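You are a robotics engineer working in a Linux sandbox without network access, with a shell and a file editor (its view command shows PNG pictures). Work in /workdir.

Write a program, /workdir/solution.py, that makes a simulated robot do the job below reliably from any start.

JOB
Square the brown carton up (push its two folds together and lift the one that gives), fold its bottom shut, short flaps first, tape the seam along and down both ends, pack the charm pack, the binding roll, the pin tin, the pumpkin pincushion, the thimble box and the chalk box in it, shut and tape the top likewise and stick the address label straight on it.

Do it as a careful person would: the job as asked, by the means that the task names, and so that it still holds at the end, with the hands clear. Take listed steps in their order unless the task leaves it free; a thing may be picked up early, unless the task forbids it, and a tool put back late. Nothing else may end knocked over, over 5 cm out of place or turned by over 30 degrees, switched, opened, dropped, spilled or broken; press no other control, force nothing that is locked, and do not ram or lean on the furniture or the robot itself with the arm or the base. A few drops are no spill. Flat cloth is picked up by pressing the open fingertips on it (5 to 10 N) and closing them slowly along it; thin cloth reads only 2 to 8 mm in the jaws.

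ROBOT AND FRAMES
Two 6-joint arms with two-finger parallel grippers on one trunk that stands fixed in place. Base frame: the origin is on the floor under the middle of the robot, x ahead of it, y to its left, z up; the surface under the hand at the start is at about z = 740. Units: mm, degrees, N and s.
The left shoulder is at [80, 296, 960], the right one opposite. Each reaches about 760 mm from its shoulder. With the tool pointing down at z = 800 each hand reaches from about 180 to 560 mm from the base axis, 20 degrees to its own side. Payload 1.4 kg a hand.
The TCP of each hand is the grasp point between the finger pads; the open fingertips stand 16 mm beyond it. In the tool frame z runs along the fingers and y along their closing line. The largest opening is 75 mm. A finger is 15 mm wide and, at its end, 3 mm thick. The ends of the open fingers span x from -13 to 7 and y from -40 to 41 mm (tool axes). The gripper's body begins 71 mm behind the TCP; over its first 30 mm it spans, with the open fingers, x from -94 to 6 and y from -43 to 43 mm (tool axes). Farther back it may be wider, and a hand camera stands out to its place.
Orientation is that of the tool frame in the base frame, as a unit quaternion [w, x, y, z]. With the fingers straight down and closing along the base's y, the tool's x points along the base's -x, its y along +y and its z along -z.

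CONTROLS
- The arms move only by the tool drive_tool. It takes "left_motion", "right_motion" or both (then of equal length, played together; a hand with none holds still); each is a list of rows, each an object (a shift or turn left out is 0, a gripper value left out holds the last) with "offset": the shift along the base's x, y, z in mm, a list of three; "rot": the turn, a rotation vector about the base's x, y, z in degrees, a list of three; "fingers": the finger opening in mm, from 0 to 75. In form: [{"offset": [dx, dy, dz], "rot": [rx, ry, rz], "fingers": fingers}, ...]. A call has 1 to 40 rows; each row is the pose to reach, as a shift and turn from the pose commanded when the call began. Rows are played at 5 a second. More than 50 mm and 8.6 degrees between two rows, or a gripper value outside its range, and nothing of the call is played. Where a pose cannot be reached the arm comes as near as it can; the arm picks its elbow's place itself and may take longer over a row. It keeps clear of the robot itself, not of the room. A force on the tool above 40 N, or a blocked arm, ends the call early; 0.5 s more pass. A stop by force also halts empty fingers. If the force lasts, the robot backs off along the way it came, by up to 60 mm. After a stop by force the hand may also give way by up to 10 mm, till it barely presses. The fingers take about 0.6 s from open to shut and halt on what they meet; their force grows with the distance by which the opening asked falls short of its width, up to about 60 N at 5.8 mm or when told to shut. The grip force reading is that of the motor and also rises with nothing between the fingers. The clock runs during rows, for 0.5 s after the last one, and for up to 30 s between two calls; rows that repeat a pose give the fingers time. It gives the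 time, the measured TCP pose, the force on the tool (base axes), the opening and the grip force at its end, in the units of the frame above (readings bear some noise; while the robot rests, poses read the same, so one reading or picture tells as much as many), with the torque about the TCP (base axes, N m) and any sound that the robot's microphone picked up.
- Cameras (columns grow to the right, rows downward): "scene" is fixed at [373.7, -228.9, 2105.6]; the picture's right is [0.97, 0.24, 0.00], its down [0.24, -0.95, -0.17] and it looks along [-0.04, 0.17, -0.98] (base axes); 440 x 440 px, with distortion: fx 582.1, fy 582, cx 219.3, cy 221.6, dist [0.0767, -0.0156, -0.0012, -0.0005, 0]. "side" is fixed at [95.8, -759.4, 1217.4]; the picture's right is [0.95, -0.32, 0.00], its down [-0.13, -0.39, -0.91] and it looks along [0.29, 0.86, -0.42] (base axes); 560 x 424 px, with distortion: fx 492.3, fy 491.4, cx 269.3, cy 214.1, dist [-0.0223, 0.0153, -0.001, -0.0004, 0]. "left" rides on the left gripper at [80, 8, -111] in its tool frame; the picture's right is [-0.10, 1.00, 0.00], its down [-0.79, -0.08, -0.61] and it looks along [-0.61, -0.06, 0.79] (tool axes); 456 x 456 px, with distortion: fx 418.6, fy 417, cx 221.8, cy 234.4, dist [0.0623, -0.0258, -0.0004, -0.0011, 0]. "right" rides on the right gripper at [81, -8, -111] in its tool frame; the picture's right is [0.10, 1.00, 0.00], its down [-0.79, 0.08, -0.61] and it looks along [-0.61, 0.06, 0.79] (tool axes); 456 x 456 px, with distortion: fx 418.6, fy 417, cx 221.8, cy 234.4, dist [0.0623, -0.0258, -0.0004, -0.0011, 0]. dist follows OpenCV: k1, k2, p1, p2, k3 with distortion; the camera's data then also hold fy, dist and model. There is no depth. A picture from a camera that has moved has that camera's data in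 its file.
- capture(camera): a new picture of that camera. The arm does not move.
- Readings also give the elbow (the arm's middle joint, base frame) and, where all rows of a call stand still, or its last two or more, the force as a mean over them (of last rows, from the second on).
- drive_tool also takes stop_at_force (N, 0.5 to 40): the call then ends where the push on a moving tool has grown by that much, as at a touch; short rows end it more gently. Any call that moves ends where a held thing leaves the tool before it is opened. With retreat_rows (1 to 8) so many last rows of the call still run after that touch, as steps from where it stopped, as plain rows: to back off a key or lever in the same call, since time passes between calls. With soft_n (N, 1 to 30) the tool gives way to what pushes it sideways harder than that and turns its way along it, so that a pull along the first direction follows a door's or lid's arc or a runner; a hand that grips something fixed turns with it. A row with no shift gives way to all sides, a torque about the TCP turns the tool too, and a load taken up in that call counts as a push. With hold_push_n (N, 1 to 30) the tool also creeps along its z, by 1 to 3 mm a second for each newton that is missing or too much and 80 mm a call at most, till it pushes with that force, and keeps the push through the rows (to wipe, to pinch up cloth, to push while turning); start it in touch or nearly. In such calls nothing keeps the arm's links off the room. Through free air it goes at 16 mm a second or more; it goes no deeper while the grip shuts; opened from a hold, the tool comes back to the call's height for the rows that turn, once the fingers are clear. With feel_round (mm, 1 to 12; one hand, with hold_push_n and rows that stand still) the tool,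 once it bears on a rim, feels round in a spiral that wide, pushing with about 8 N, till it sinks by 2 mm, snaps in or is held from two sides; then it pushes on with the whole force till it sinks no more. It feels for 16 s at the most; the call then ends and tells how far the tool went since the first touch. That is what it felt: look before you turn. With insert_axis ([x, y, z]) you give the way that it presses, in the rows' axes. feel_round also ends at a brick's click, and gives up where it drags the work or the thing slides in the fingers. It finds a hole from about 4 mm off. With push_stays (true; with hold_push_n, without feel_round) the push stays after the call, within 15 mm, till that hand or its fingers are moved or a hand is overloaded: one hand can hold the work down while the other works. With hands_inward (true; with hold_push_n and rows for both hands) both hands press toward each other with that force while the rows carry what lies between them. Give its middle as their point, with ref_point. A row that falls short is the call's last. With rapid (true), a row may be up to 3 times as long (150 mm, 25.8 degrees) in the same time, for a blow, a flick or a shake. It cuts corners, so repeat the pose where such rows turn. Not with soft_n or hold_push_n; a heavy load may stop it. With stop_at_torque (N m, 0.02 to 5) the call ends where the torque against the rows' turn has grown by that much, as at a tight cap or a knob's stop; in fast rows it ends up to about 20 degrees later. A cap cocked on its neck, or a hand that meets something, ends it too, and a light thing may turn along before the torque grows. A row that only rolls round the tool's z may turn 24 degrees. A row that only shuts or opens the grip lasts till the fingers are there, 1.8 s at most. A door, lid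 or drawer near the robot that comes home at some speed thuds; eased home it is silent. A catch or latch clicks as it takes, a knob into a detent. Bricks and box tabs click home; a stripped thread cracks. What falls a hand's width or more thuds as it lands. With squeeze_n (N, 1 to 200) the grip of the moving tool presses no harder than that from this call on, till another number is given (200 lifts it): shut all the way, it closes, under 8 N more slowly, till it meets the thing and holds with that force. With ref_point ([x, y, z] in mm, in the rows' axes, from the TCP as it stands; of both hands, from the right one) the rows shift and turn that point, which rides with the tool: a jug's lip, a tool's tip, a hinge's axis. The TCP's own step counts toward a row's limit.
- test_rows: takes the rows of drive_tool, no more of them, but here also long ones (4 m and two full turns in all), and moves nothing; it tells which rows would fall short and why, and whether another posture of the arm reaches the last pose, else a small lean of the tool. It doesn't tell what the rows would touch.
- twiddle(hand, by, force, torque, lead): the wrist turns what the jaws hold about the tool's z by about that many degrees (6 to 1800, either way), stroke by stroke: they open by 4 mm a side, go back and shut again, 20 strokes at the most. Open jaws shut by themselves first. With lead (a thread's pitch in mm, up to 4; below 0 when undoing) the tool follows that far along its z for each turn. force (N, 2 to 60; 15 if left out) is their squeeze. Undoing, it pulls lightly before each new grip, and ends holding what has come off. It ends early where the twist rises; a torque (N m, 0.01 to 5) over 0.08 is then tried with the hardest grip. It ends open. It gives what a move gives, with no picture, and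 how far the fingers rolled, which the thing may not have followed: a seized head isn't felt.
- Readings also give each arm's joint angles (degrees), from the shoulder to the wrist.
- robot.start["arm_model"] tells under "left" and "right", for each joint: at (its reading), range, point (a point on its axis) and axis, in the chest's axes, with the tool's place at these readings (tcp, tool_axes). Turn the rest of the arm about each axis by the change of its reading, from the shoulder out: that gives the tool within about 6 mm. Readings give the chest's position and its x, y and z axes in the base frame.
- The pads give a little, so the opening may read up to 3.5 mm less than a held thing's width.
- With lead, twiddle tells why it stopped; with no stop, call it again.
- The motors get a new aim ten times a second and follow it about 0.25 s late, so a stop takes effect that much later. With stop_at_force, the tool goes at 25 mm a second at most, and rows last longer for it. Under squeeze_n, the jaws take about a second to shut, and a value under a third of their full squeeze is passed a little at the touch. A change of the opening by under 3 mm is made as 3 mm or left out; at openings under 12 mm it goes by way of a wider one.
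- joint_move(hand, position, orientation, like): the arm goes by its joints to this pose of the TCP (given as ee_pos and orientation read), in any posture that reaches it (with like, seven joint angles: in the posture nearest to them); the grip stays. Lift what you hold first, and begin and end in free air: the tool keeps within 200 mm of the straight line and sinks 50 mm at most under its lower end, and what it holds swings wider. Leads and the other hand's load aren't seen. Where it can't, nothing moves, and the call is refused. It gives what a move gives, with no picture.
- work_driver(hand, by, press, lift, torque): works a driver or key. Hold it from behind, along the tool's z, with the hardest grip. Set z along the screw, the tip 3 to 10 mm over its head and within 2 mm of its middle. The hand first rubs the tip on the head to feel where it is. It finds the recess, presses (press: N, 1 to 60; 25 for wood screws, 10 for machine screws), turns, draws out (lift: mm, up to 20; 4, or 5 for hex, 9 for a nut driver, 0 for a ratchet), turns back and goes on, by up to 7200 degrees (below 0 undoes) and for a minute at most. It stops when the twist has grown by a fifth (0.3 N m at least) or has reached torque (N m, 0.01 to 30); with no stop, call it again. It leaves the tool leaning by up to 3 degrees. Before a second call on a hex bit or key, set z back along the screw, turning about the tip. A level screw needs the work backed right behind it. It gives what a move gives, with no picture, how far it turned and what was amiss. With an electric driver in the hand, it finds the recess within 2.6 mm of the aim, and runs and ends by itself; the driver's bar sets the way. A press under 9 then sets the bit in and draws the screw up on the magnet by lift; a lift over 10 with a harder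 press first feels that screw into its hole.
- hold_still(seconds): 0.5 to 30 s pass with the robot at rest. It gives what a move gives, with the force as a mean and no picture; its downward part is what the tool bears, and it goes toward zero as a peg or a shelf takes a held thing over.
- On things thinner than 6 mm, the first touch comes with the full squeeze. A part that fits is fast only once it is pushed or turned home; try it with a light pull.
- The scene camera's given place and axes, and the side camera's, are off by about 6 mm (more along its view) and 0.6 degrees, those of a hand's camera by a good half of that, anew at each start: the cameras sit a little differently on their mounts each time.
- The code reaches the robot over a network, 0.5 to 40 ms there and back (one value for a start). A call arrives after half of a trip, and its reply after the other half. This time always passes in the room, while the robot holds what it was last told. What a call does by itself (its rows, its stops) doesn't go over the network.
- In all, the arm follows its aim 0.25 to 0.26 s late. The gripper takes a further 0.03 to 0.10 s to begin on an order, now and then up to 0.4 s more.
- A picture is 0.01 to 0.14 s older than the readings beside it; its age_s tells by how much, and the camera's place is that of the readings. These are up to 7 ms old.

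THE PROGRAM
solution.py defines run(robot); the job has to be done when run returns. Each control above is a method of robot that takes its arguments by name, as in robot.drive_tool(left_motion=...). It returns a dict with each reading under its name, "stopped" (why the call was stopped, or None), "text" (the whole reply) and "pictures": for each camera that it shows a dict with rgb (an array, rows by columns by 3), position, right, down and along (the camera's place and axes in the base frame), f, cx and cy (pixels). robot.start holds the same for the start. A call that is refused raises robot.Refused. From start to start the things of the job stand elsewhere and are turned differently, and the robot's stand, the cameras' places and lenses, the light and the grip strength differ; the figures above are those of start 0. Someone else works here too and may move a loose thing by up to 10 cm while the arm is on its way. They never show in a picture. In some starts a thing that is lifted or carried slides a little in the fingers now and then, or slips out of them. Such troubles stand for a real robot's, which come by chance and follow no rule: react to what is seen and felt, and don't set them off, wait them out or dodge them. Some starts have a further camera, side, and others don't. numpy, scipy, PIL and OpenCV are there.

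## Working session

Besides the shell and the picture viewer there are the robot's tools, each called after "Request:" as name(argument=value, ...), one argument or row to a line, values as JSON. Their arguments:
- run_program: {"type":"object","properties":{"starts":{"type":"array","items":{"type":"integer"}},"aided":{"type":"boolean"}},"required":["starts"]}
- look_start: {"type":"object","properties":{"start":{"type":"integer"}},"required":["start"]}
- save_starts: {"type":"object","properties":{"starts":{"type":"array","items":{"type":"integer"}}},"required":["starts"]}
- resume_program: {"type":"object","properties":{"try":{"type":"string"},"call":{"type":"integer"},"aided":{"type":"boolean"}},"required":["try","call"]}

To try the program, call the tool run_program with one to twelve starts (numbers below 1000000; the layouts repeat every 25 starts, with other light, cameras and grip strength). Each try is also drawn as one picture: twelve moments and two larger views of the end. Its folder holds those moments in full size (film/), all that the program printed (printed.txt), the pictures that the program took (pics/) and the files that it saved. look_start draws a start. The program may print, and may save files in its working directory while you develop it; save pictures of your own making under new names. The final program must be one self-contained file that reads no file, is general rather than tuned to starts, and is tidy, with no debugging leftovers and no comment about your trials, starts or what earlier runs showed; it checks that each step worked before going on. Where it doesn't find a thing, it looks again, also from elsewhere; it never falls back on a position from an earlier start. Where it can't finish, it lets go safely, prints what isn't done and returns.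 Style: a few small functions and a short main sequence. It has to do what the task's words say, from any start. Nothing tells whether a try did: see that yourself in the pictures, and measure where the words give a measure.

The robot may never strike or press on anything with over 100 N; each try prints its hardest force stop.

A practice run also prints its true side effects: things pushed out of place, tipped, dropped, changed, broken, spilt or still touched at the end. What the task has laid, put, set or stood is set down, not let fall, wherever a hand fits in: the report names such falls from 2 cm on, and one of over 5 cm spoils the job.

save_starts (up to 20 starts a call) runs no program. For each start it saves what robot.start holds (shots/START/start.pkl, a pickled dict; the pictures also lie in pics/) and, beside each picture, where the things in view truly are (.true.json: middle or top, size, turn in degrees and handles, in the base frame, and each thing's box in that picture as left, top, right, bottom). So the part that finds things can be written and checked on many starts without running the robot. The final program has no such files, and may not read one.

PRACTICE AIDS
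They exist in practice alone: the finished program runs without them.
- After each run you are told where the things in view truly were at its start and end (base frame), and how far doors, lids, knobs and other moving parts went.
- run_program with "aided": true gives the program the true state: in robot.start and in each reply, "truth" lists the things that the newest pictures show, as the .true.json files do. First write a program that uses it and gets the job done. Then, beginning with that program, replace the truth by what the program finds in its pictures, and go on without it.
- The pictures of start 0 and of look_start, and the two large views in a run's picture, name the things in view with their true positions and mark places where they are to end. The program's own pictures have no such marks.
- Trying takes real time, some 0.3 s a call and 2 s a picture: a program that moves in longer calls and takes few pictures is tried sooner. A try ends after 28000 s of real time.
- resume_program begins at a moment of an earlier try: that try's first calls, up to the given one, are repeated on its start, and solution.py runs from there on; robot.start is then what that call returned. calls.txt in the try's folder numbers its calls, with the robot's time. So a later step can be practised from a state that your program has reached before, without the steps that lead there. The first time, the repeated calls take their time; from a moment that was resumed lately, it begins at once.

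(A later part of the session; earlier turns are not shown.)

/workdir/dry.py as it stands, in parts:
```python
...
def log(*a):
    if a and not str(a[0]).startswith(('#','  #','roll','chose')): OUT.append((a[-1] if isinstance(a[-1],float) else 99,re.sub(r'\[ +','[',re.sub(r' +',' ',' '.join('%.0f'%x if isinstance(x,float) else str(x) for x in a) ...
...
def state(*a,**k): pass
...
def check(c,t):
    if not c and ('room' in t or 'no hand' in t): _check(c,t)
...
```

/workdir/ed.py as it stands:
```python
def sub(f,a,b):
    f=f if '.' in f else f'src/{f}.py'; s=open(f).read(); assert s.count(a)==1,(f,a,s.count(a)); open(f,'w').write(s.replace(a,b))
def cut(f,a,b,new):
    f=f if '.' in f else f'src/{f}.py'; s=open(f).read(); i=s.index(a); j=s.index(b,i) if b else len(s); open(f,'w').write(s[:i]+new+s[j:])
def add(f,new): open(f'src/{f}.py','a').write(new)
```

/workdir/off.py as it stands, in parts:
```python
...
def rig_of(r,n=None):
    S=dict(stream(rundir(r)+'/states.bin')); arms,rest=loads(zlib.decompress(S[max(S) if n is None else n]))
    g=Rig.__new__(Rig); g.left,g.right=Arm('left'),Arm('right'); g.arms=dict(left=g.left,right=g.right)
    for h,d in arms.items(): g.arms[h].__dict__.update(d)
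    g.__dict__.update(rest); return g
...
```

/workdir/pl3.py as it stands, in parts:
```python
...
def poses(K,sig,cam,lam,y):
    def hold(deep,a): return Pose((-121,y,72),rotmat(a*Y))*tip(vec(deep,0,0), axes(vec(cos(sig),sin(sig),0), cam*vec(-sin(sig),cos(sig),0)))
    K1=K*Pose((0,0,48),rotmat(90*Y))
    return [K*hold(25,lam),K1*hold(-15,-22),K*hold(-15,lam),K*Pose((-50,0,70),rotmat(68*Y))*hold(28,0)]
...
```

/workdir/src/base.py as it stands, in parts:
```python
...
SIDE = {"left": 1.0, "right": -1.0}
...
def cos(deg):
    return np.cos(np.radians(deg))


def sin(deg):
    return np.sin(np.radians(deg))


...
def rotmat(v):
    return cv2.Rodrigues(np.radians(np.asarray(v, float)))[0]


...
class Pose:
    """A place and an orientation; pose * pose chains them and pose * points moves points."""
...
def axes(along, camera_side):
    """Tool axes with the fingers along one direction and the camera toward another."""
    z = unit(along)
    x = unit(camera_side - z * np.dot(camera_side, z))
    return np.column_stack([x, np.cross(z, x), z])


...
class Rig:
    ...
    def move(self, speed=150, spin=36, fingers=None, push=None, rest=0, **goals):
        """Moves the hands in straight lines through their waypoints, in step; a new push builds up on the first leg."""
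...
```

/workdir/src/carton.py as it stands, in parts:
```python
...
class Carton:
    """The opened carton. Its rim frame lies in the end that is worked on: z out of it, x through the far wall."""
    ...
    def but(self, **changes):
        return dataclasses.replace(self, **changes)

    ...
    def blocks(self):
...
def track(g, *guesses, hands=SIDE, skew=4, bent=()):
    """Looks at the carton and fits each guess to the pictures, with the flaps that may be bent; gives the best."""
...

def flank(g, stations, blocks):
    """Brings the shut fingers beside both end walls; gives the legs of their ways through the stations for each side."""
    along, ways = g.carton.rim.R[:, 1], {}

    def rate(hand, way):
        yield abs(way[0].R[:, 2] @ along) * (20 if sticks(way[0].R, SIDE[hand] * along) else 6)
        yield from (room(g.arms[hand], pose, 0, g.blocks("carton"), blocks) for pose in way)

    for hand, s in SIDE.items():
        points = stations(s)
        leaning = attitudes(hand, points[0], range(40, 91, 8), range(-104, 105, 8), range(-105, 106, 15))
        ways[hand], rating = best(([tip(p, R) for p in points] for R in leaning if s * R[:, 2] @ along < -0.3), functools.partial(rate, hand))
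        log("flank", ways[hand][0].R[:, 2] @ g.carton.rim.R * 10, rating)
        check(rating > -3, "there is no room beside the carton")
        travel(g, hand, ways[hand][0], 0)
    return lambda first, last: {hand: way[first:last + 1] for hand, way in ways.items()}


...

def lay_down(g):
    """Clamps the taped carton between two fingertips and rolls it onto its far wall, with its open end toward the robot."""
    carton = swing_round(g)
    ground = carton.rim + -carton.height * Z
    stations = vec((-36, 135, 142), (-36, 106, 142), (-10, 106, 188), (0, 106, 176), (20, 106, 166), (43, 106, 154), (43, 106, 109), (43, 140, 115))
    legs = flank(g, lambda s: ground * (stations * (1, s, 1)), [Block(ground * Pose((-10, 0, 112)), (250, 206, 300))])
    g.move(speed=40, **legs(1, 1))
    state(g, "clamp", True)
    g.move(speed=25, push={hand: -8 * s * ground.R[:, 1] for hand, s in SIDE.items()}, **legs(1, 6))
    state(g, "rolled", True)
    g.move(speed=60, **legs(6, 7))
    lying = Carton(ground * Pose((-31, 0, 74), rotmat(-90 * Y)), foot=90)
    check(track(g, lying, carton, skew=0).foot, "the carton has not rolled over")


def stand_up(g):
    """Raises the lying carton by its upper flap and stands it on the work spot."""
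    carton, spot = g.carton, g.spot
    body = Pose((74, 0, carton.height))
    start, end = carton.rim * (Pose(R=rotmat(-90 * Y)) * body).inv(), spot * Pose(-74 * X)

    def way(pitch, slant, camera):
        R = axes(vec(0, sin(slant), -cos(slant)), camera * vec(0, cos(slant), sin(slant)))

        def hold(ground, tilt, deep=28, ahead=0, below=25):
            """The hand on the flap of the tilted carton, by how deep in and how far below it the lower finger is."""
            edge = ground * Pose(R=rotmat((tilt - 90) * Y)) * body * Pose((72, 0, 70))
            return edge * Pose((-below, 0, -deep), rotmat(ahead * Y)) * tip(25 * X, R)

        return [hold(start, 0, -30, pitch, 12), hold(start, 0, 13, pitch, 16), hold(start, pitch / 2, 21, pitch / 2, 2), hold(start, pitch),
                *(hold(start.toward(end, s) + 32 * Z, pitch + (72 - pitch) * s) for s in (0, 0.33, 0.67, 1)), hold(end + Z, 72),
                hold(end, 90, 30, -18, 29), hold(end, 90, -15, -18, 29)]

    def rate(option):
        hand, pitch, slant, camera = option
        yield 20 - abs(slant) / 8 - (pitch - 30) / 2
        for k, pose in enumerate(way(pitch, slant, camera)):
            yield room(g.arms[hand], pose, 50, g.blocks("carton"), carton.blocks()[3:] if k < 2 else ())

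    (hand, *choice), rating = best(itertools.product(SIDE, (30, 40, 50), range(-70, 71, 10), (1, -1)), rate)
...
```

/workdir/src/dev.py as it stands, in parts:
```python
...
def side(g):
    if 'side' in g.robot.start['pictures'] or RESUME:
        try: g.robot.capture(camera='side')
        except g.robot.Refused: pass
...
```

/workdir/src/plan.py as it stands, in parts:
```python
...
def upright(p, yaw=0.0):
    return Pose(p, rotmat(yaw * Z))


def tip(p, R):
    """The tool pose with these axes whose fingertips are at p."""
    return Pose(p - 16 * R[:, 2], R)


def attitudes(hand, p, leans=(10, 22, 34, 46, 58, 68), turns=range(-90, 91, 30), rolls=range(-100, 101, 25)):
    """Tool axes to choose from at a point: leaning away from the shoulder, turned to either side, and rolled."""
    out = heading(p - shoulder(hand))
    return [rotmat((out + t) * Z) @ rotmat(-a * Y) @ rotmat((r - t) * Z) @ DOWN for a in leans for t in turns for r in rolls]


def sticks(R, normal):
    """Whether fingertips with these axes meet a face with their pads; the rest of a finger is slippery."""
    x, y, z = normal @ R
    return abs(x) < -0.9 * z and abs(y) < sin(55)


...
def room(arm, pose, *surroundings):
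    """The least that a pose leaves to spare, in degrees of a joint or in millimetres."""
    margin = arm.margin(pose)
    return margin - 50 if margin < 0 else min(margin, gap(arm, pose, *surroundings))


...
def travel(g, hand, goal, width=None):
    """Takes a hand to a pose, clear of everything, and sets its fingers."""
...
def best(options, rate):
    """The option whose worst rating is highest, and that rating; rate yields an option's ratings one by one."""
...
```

```bash
cd /workdir && cat > /tmp/a.py <<'E'
exec(open('/workdir/off.py').read())
ims=[]
for s,ns in ((102,(411,413)),(104,(500,502)),(110,(459,461)),(106,(433,435))):
    fs=sorted(glob.glob(f'runs/093_start{s}/pics/*side.png'))
    calls=[l for l in open(f'runs/093_start{s}/calls.txt')]
    print(s,[os.path.basename(f) for f in fs[-8:]])
print(''.join(calls[428:437]))
E
python3 /tmp/a.py
```

```text
102 ['418_side.png', '422_side.png', '451_side.png', '453_side.png', '488_side.png', '490_side.png', '512_side.png', '530_side.png']
104 ['486_side.png', '504_side.png', '509_side.png', '514_side.png', '542_side.png', '544_side.png', '572_side.png', '574_side.png']
110 ['446_side.png', '464_side.png', '470_side.png', '474_side.png', '502_side.png', '504_side.png', '534_side.png', '536_side.png']
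106 ['419_side.png', '423_side.png', '439_side.png', '444_side.png', '448_side.png', '477_side.png', '479_side.png', '493_side.png']
429 880.5 s capture
430 887.8 s drive_tool
431 894.6 s drive_tool
432 896.3 s drive_tool
433 896.3 s capture
434 904.7 s drive_tool
435 904.7 s capture
436 906.6 s drive_tool
437 913.1 s drive_tool
```

```bash
cd /workdir && cat > pics <<'E'
#!/usr/bin/env python3
# pics x y w h scale cols RUN_START:N,N,... ... : side pictures by picture number -> v/a.png
import sys,glob,os,cv2,numpy as np
os.chdir('/workdir'); x,y,w,h=map(int,sys.argv[1:5]); s=float(sys.argv[5]); c=int(sys.argv[6]); o=[]
for a in sys.argv[7:]:
    r,ns=a.split(':'); R='runs/'+r.replace('_','_start')
    F=sorted(glob.glob(R+'/pics/*.png'),key=lambda f:int(os.path.basename(f).split('_')[0])); num=lambda f:int(os.path.basename(f).split('_')[0])
    for n in ns.split(','):
        cam='side'
        if '@' in n: n,cam=n.split('@')
        lo,hi=(map(int,n.split('-')) if '-' in n else (int(n),int(n)))
        for f in F:
            if lo<=num(f)<=hi and cam in f:
                i=cv2.imread(f); i=i[y:y+h,x:x+w] if cam=='side' else cv2.resize(i,(w,h),interpolation=cv2.INTER_AREA)
                i=cv2.resize(i,None,fx=s,fy=s,interpolation=cv2.INTER_CUBIC if s>1 else cv2.INTER_AREA); i=(255*(i/255)**.7).astype('uint8')
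                cv2.putText(i,r[4:]+':'+os.path.basename(f)[:-4],(3,12),0,.4,(0,255,255)); o.append(i)
while len(o)%c:o.append(o[0]*0)
cv2.imwrite('v/a.png',np.vstack([np.hstack(o[i:i+c]) for i in range(0,len(o),c)]))
E
chmod +x pics; ./pics 150 30 350 280 0.9 4 093_102:420-426 093_104:512-518 093_110:472-478 093_106:442-449
for s in 102:410 104:499 110:458 106:432; do echo $s; ./st 093_${s%:*} $((${s#*:})) $((${s#*:}+4)) ; done
```

```text
102:410
410 [-36 107 -28] e[0 1 2] P[0 0 0] F[-1 2 1] w0 | [-38 -107 -33] e[-2 -1 -3] P[0 0 0] F[1 -1 -1] w0
411 [-36 107 -28] e[0 1 2] P[0 0 0] F[-1 2 1] w0 | [-38 -107 -33] e[-2 -1 -3] P[0 0 0] F[1 -1 -1] w0
412 [55 97 -5] e[12 -9 58] P[0 -8 0] F[0 8 5] w0 | [51 -106 -28] e[8 0 35] P[0 8 0] F[1 -8 4] w0
413 [55 97 -5] e[12 -9 58] P[0 -8 0] F[0 8 5] w0 | [51 -106 -28] e[8 0 35] P[0 8 0] F[1 -8 4] w0
414 [39 139 -73] e[-2 -1 1] P[0 0 0] F[-2 -2 0] w0 | [44 -137 -73] e[3 3 1] P[0 0 0] F[0 2 2] w0
104:499
499 [-36 107 -29] e[0 1 1] P[0 0 0] F[0 1 1] w0 | [-37 -108 -34] e[-1 -2 -4] P[0 0 0] F[2 -3 0] w0
500 [-36 107 -29] e[0 1 1] P[0 0 0] F[0 1 1] w0 | [-37 -108 -34] e[-1 -2 -4] P[0 0 0] F[2 -3 0] w0
501 [50 98 -24] e[7 -8 39] P[0 -8 0] F[-2 9 6] w0 | [40 -105 -60] e[-3 1 3] P[0 8 0] F[-1 -8 1] w0
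502 [50 98 -24] e[7 -8 39] P[0 -8 0] F[-2 9 6] w0 | [40 -105 -60] e[-3 1 3] P[0 8 0] F[-1 -8 1] w0
503 [39 138 -73] e[-2 -2 1] P[0 0 0] F[-2 -2 -2] w0 | [42 -138 -74] e[1 2 0] P[0 0 0] F[1 5 5] w0
110:458
458 [-35 108 -28] e[1 2 2] P[0 0 0] F[0 1 0] w0 | [-36 -108 -33] e[0 -2 -3] P[0 0 0] F[1 -4 -2] w0
459 [-35 108 -28] e[1 2 2] P[0 0 0] F[0 1 0] w0 | [-36 -108 -33] e[0 -2 -3] P[0 0 0] F[1 -4 -2] w0
460 [46 99 -27] e[3 -7 36] P[0 -8 0] F[-3 10 4] w0 | [43 -108 -62] e[0 -2 1] P[0 8 0] F[0 -9 0] w0
461 [46 99 -27] e[3 -7 36] P[0 -8 0] F[-3 10 4] w0 | [43 -108 -62] e[0 -2 1] P[0 8 0] F[0 -9 0] w0
462 [40 138 -73] e[-1 -2 1] P[0 0 0] F[0 0 0] w0 | [43 -138 -74] e[2 2 0] P[0 0 0] F[-1 2 2] w0
106:432
432 [-35 108 -29] e[1 2 1] P[0 0 0] F[0 1 0] w0 | [-36 -108 -33] e[0 -2 -3] P[0 0 0] F[0 -1 1] w0
433 [-35 108 -29] e[1 2 1] P[0 0 0] F[0 1 0] w0 | [-36 -108 -33] e[0 -2 -3] P[0 0 0] F[0 -1 1] w0
434 [48 104 -49] e[5 -2 14] P[0 -8 0] F[0 8 1] w0 | [42 -104 -62] e[-1 2 1] P[0 8 0] F[0 -8 -2] w0
435 [48 104 -49] e[5 -2 14] P[0 -8 0] F[0 8 1] w0 | [42 -104 -62] e[-1 2 1] P[0 8 0] F[0 -8 -2] w0
436 [39 139 -73] e[-2 -1 1] P[0 0 0] F[-2 -2 -3] w0 | [43 -138 -76] e[2 2 -2] P[0 0 0] F[-1 0 0] w0bash: pics: Is a directory
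bash: ./pics: Is a directory
```

View /workdir/v/a.png

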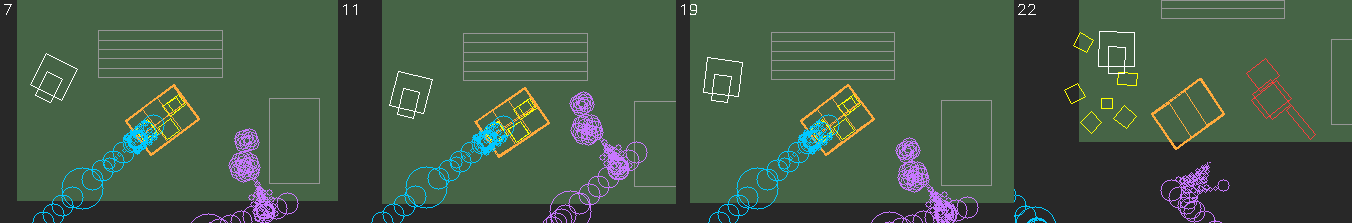

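```bash
cd /workdir && cat > px <<'E'
#!/usr/bin/env python3
# px x y w h scale cols RUN_START:N,N-M[@cam],... ... : pictures by picture number -> v/a.png
import sys,glob,os,cv2,numpy as np
os.chdir('/workdir'); x,y,w,h=map(int,sys.argv[1:5]); s=float(sys.argv[5]); c=int(sys.argv[6]); o=[]; cv2.imwrite('v/a.png',np.zeros((8,8,3),'uint8'))
for a in sys.argv[7:]:
    r,ns=a.split(':'); R='runs/'+r.replace('_','_start')
    F=sorted(glob.glob(R+'/pics/*.png'),key=lambda f:int(os.path.basename(f).split('_')[0])); num=lambda f:int(os.path.basename(f).split('_')[0])
    for n in ns.split(','):
        cam='side'
        if '@' in n: n,cam=n.split('@')
        lo,hi=(map(int,n.split('-')) if '-' in n else (int(n),int(n)))
        for f in F:
            if lo<=num(f)<=hi and cam in f:
                i=cv2.imread(f); i=i[y:y+h,x:x+w] if cam=='side' else cv2.resize(i,(w,h),interpolation=cv2.INTER_AREA)
                i=cv2.resize(i,None,fx=s,fy=s,interpolation=cv2.INTER_CUBIC if s>1 else cv2.INTER_AREA); i=(255*(i/255)**.7).astype('uint8')
                cv2.putText(i,r[4:]+':'+os.path.basename(f)[:-4],(3,12),0,.4,(0,255,255)); o.append(i)
while len(o)%c:o.append(o[0]*0)
cv2.imwrite('v/a.png',np.vstack([np.hstack(o[i:i+c]) for i in range(0,len(o),c)]))
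E
chmod +x px; ./px 150 30 350 280 0.9 4 093_102:420-426 093_104:512-518 093_110:472-478 093_106:442-449
```

```text
(no output)
```

View /workdir/v/a.png

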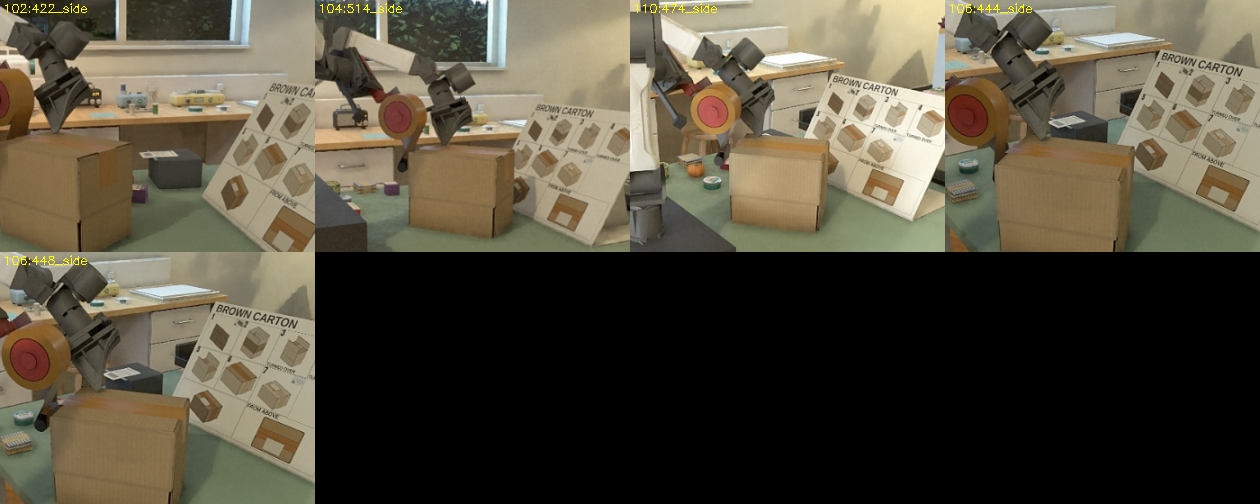

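```bash
cd /workdir && cat > px <<'E'
#!/usr/bin/env python3
# px x y w h scale cols RUN_START:N,N-M[@cam],... ... : pictures by call number -> v/a.png
import sys,glob,os,cv2,numpy as np
os.chdir('/workdir'); x,y,w,h=map(int,sys.argv[1:5]); s=float(sys.argv[5]); c=int(sys.argv[6]); o=[]; cv2.imwrite('v/a.png',np.zeros((8,8,3),'uint8'))
for a in sys.argv[7:]:
    r,ns=a.split(':'); R='runs/'+r.replace('_','_start')
    F=sorted(glob.glob(R+'/pics/*.png'),key=lambda f:int(os.path.basename(f).split('_')[0]))
    C=[int(l.split()[0]) for l in open(R+'/calls.txt') if 'capture' in l]; F=list(zip(C[::-1],F[::-1]))[::-1]
    for n in ns.split(','):
        cam='side'
        if '@' in n: n,cam=n.split('@')
        lo,hi=(map(int,n.split('-')) if '-' in n else (int(n),int(n)))
        for k,f in F:
            if lo<=k<=hi and cam in f:
                i=cv2.imread(f); i=i[y:y+h,x:x+w] if cam=='side' else cv2.resize(i,(w,h),interpolation=cv2.INTER_AREA)
                i=cv2.resize(i,None,fx=s,fy=s,interpolation=cv2.INTER_CUBIC if s>1 else cv2.INTER_AREA); i=(255*(i/255)**.7).astype('uint8')
                cv2.putText(i,'%s #%d'%(r[4:],k),(3,12),0,.4,(0,255,255)); o.append(i)
while len(o)%c:o.append(o[0]*0)
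cv2.imwrite('v/a.png',np.vstack([np.hstack(o[i:i+c]) for i in range(0,len(o),c)]))
E
ls runs/093_start102/pics | wc -l; grep -c capture runs/093_start102/calls.txt; ./px 150 30 350 280 0.9 4 093_102:410-413 093_104:499-502 093_110:458-461 093_106:432-435
```

```text
254
123
```

View /workdir/v/a.png

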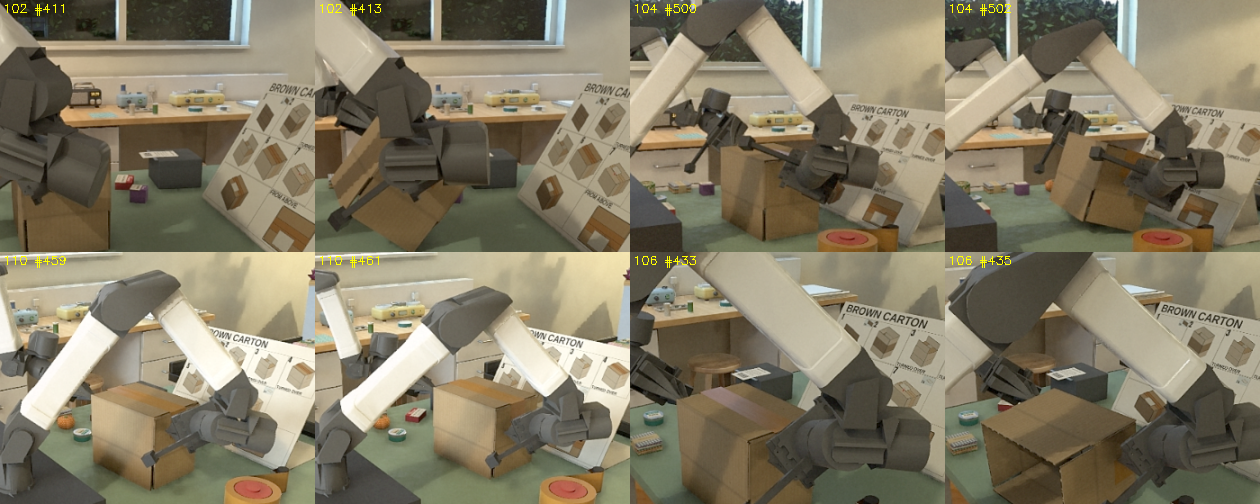

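```bash
cd /workdir && cat > /tmp/a.py <<'E'
exec(open('/workdir/off.py').read())
for r,n in (('093_102',408),('093_104',497),('093_110',456),('093_106',430)):
  g=rig_of(r,n)
  for yaw in (20,10,0,-10):
    carton=g.carton.but(rim=upright(g.carton.rim.p,yaw)); ground=carton.rim+-carton.height*Z
    hubs=[ground*Pose((21*a/90,0,120*cos(a)+74*sin(a)+(5 if 0<a<90 else 0)),rotmat(a*Y)) for a in range(0,91,15)]
    o=[]
    for hand,s in SIDE.items():
        def rate(op):
            spin,pitch=op
            hold=tip(104*s*Y,rotmat(spin*Y)@axes(-s*Y,Z)@rotmat(pitch*Y))
            for hub in hubs[::-1]:
                yield room(g.arms[hand],hub*hold,60,g.blocks('carton'),carton.but(rim=hub*Pose(52*Z)).blocks())
        op,rt=best(itertools.product(range(0,360,10),range(-40,41,10)),rate); o.append((op,round(rt,1)))
    print(r,np.round(carton.rim.p),yaw,o)
E
python3 /tmp/a.py
```

```text
093_102 [ 437. -193.  912.] 20 [((160, 20), np.float64(19.0)), ((280, -40), -82.5)]
093_102 [ 437. -193.  912.] 10 [((180, 20), np.float64(13.9)), ((270, -40), np.float64(-50.8))]
093_102 [ 437. -193.  912.] 0 [((120, 30), np.float64(9.1)), ((280, -40), np.float64(5.3))]
093_102 [ 437. -193.  912.] -10 [((100, 30), np.float64(7.4)), ((290, -40), np.float64(12.2))]
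093_104 [ 448. -165.  912.] 20 [((170, 20), np.float64(20.4)), ((280, -40), -79.7)]
093_104 [ 448. -165.  912.] 10 [((150, 10), np.float64(20.5)), ((270, -40), np.float64(-53.5))]
093_104 [ 448. -165.  912.] 0 [((120, 20), np.float64(19.3)), ((280, -40), np.float64(-5.7))]
093_104 [ 448. -165.  912.] -10 [((280, -40), np.float64(6.4)), ((110, 40), np.float64(-0.1))]
093_110 [ 434. -194.  912.] 20 [((130, 20), np.float64(19.4)), ((280, -40), -86.3)]
093_110 [ 434. -194.  912.] 10 [((160, 10), np.float64(16.6)), ((270, -40), np.float64(-51.9))]
093_110 [ 434. -194.  912.] 0 [((170, 10), np.float64(12.7)), ((280, -40), np.float64(-6.3))]
093_110 [ 434. -194.  912.] -10 [((100, 20), np.float64(10.1)), ((290, -40), np.float64(4.8))]
093_106 [ 454. -188.  912.] 20 [((170, 20), np.float64(21.5)), ((100, 30), np.float64(-105.0))]
093_106 [ 454. -188.  912.] 10 [((170, 10), np.float64(17.0)), ((270, -40), np.float64(-60.5))]
093_106 [ 454. -188.  912.] 0 [((110, 20), np.float64(16.3)), ((280, -40), np.float64(-17.0))]
093_106 [ 454. -188.  912.] -10 [((150, 0), np.float64(8.8)), ((110, 40), np.float64(-0.6))]
```

```bash
cd /workdir && cat > /tmp/e.py <<'E'
from ed import *
cut('carton','def flank(','def stand_up(','''def lay_down(g):
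    """Clamps the taped carton between the open left fingers and the right fingertips, and turns it onto its far wall."""
    carton = g.carton
    ground = carton.rim + -carton.height * Z
    hubs = [ground * Pose((a / 8, 0, 118 * cos(a) + 74 * sin(a) + 4 * sin(2 * a)), rotmat(a * Y)) for a in range(0, 91, 15)]
    turning = [carton.but(rim=hub * Pose(54 * Z)).blocks() for hub in hubs]
    choices = dict(left=[rotmat(spin * Y) @ axes(-Y, -Z) @ rotmat(pitch * Y) for spin in range(-30, 31, 10) for pitch in range(-30, 31, 10)],
                   right=[ground.R.T @ R for R in attitudes("right", hubs[0].p, range(32, 91, 8), range(0, 121, 8), range(-105, 106, 15))])

    def way(hand, R):
        s, frames = SIDE[hand], hubs if hand == "left" else [Pose(hub.p, ground.R) for hub in hubs]
        return [frames[0] * tip(135 * s * Y, R), *(frame * tip(106 * s * Y, R) for frame in frames), frames[-1] * tip(135 * s * Y, R)]

    def rate(hand, R):
        yield -SIDE[hand] * R[1, 2] * (20 if sticks(R, SIDE[hand] * Y) else 12)
        for pose, blocks in zip(way(hand, R)[::-1], [turning[-1], *turning[::-1], turning[0]]):
            yield room(g.arms[hand], pose, 75 * (hand == "left"), g.blocks("carton"), blocks)

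    ways = {}
    for hand in SIDE:
        R, rating = best(choices[hand], functools.partial(rate, hand))
        log("flank", R[:, 2] * 10, sticks(R, SIDE[hand] * Y), rating)
        check(rating > -3, "there is no room beside the carton")
        ways[hand] = way(hand, R)
        travel(g, hand, ways[hand][0], 75 * (hand == "left"))
    push = {hand: -12 * s * ground.R[:, 1] for hand, s in SIDE.items()}
    g.move(speed=40, **{hand: poses[1] for hand, poses in ways.items()})
    g.move(push=push, **{hand: poses[1] for hand, poses in ways.items()})
    state(g, "clamp", True)
    g.move(speed=40, spin=20, push=push, **{hand: poses[2:5] for hand, poses in ways.items()})
    state(g, "rolling", True)
    g.move(speed=40, spin=20, push=push, **{hand: poses[5:-1] for hand, poses in ways.items()})
    state(g, "rolled", True)
    g.move(speed=60, **{hand: poses[-2:] for hand, poses in ways.items()})
    lying = Carton(hubs[-1] * Pose(-50 * Z, rotmat(180 * Y)), foot=90)
    check(track(g, lying, carton, skew=0).foot, "the carton has not rolled over")


''')
E
cp src/carton.py /tmp/carton_093.py; python3 -c "import sys; sys.path.insert(0,'.'); exec(open('/tmp/e.py').read())"; cat dry.py; cat mock.py | head -120; cat mk
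```

```text
# dry run of exp steps on synthetic layouts: python3 dry.py 'code' layouts...
exec(open('/workdir/mock.py').read())
import traceback, multiprocessing
def log(*a):
    if a and not str(a[0]).startswith(('#','  #','roll','chose')): OUT.append((a[-1] if isinstance(a[-1],float) else 99,re.sub(r'\[ +','[',re.sub(r' +',' ',' '.join('%.0f'%x if isinstance(x,float) else str(x) for x in a))).replace('.','')))
def fit(views,tone,shape,start,spread,hidden=(),grain=1): shape(start); return np.array(start,float),1.
def state(*a,**k): pass
View.mask=lambda v,g:0
_check=check
def check(c,t):
    if not c and ('room' in t or 'no hand' in t): _check(c,t)
def _finder(name,g,views): return note(g,name,g.frames[name])
def holds(*a): return True
FINDERS={n:functools.partial(_finder,n) for n in FINDERS}
if 'make_room' not in globals():
    def make_room(g,f): log('ROOM')
if os.path.exists('dry_extra.py'): exec(open('dry_extra.py').read())
def one(s):
    global OUT,PICS
    OUT=[]; PICS=[]; g,F,m=layout(s); g.frames=F; g.homes=dict(F); m.noisy=1; t0=time.time(); bad=''
    try: exec(sys.argv[1],globals(),dict(g=g,F=F,s=s))
    except Exception as e:
        tb=traceback.extract_tb(e.__traceback__)[2:]; bad='%s in %s'%(str(e)[:90],'>'.join(f.name+('' if isinstance(e,Failed) else ':%d'%f.lineno) for f in tb if f.name!='check')); PICS.append(draw(g,s))
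    return s,bad,OUT,(m.t,m.calls,m.shots,time.time()-t0),PICS
ims=[]; said=set(); T=[]; L=[int(a) for a in sys.argv[2:] if a!='v']; line=''
for s,bad,out,t,p in multiprocessing.Pool(2).imap(one,L or range(25)):
    ims+=p; T.append(t); low=min(out+[(99,'')])
    if 'v' in sys.argv: print(s,'; '.join(k for k,_ in itertools.groupby(o for _,o in out)),bad)
    elif bad: print(s,'FAILED','same' if bad in said else bad,out[-1][1] if out and bad not in said else ''); said.add(bad)
    elif low[0]<1: line+='%d: %s | '%(s,low[1])
print('low:',line); print('max s/calls/pics/cpu',np.max(T,0).astype(int))
if ims: montage(ims[:12],4,gamma=1)
# kinematic stand-in for the robot: follows the rows exactly, stops at the table
exec(open('/workdir/off.py').read())
class Mock:
    class Refused(Exception): pass
    def __init__(s,n):
        s.start=pickle.load(open(f'/workdir/shots/{n%25}/start.pkl','rb')); s.t=0; s.calls=0; s.shots=0
        s.aim={h:Pose(s.start[h+'_ee_pos'],Rotation.from_quat(np.roll(s.start[h+'_orientation'],-1)).as_matrix()) for h in SIDE}; s.w={h:75. for h in SIDE}
        s.mount={h:s.aim[h].inv()*Pose(p['position'],np.column_stack([p[k] for k in('right','down','along')])) for h in SIDE for p in[s.start['pictures'][h]]}
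    def reply(s):
        r=dict(t=s.t,stopped=None,text='t: \nheard: rip, snap' if getattr(s,'noisy',0) else 't:',pictures={}); s.calls+=1
        for h,a in s.aim.items():
            a=a+Z*max(0,TABLE-lowest(DEV.g.arms[h].true(joints(h,a)[0]),0)) if DEV.g else a
            r.update({h+'_ee_pos':a.p,h+'_orientation':np.roll(Rotation.from_matrix(a.R).as_quat(),1),h+'_wrist_force':[0,0,0],h+'_gripper_width':s.w[h]})
        return r
    def drive_tool(s,**k):
        n={len(k[h+'_motion']) for h in SIDE if h+'_motion' in k}; assert len(n)==1 and 1<=max(n)<=40,n; s.t+=.5+.2*max(n)
        for h in SIDE:
            a=s.aim[h]
            for row in k.get(h+'_motion',[]):
                b=Pose(a.p+row['offset'],rotmat(row['rot'])@a.R); d=b.gap(s.aim[h]); assert d[0]<50 and d[1]<8.6,d
                s.aim[h]=b; s.w[h]=row.get('fingers',s.w[h]); assert 0<=s.w[h]<=75
        return s.reply()
    def joint_move(s,**k): return s.reply()
    def hold_still(s,seconds): s.t+=seconds; return s.reply()
    def capture(s,camera):
        r=dict(text='t:',stopped=None); p=dict(s.start['pictures'][camera]); s.shots+=1
        if camera in SIDE: c=s.aim[camera]*s.mount[camera]; p.update(position=c.p,right=c.R[:,0],down=c.R[:,1],along=c.R[:,2])
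        r['pictures']={camera:p}; return r
def layout(s):
    os.makedirs('/tmp/m%d'%os.getpid(),exist_ok=True); os.chdir('/tmp/m%d'%os.getpid()); DEV.g=None; DEV.n=0; m=Mock(s); g=Rig(m); os.chdir('/workdir')
    d=pickle.load(open('v/layouts.pkl','rb'))[s]; e,l=d.pop('edge'); F={n:placed(v) for n,v in d.items()}
    g.table=np.uint8((GRID[...,0]>e)&(GRID[...,1]<l)&(GRID[...,0]<e+700))
    g.things={n:[Block(F[n]*Pose(z[2]/2*Z),z)] for n,(_,z,_) in GOODS.items()}
    g.things.update(carton=[Block(F['carton']*Pose(6*Z),(242,340,12))],gun=bulk('gun',F['gun']),label=[Block(F['label']*Pose((37.5,0,38)),(118,120,76)),Block(F['label']*Pose(75*Z),(90,56,2))],
      clutter=[Block(Pose((e+436+32*k,l-490,TABLE+28*(k+1))),(32,420,56*(k+1))) for k in range(5)]+[Block(Pose((e+204,l-945,TABLE+20)),(290,170,40))])
    g.play({h:[(PARK[h],0*Z)] for h in SIDE}); return g,F,m
def draw(g,tag='',arms=True,r=3.4):
    im=np.full((int(760/r),int(1150/r),3),40,'uint8'); P=lambda p:np.int32((vec(400,860)-np.asarray(p)[...,1::-1])/r)
    cv2.fillConvexPoly(im,cv2.convexHull(P(GRID[g.table>0])),(70,100,70))
    for n,bs in g.things.items():
        for b in bs: cv2.polylines(im,[cv2.convexHull(P(b.corners))],1,dict(clutter=(150,150,150),gun=(255,60,60),carton=(255,170,60),label=(255,255,255)).get(n,(255,255,0)))
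    for h,a in g.arms.items():
        cv2.circle(im,P(shoulder(h)),5,(0,200,255),-1)
        if arms:
            for p,k in zip(*arm_balls(a,a.pose,a.width)): cv2.circle(im,P(p),int(k/r),(0,200,255) if h=='left' else (200,120,255))
    cv2.putText(im,str(tag),(2,14),0,.5,(255,255,255)); return im
#!/usr/bin/env python3
# mk files... [@run:call]   (dev build);  mk final
import sys,pickle,base64,glob,os,py_compile,re
os.chdir('/workdir')
fs=[a for a in sys.argv[1:] if a[0]!='@' and a!='final']
core=[f'src/{n}.py' for n in 'base plan sight things carton tape goods main'.split() if os.path.exists(f'src/{n}.py')]
if 'final' in sys.argv:
    s=''.join(l for f in core for l in open(f) if not re.match(r'\s*(log|state|side)\(',l))
else: s=''.join(open(f).read() for f in core+['src/dev.py']+fs)
for a in sys.argv[1:]:
    if a[0]=='@':
        r,c,*k=a[1:].split(':'); d=glob.glob(f'runs/{r}*')[0] if '_' not in r else f'runs/{r.replace("_","_start")}'; f=open(d+'/states.bin','rb'); S={}
        try:
            while 1: n,b=pickle.load(f); S[n]=b
        except EOFError: pass
        s+='\nRESUME = (%s, %r)\n'%(c,base64.b64encode(S[int((k or [c])[0])])); print(d)
open('solution.py','w').write(s); py_compile.compile('solution.py',doraise=True)
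```

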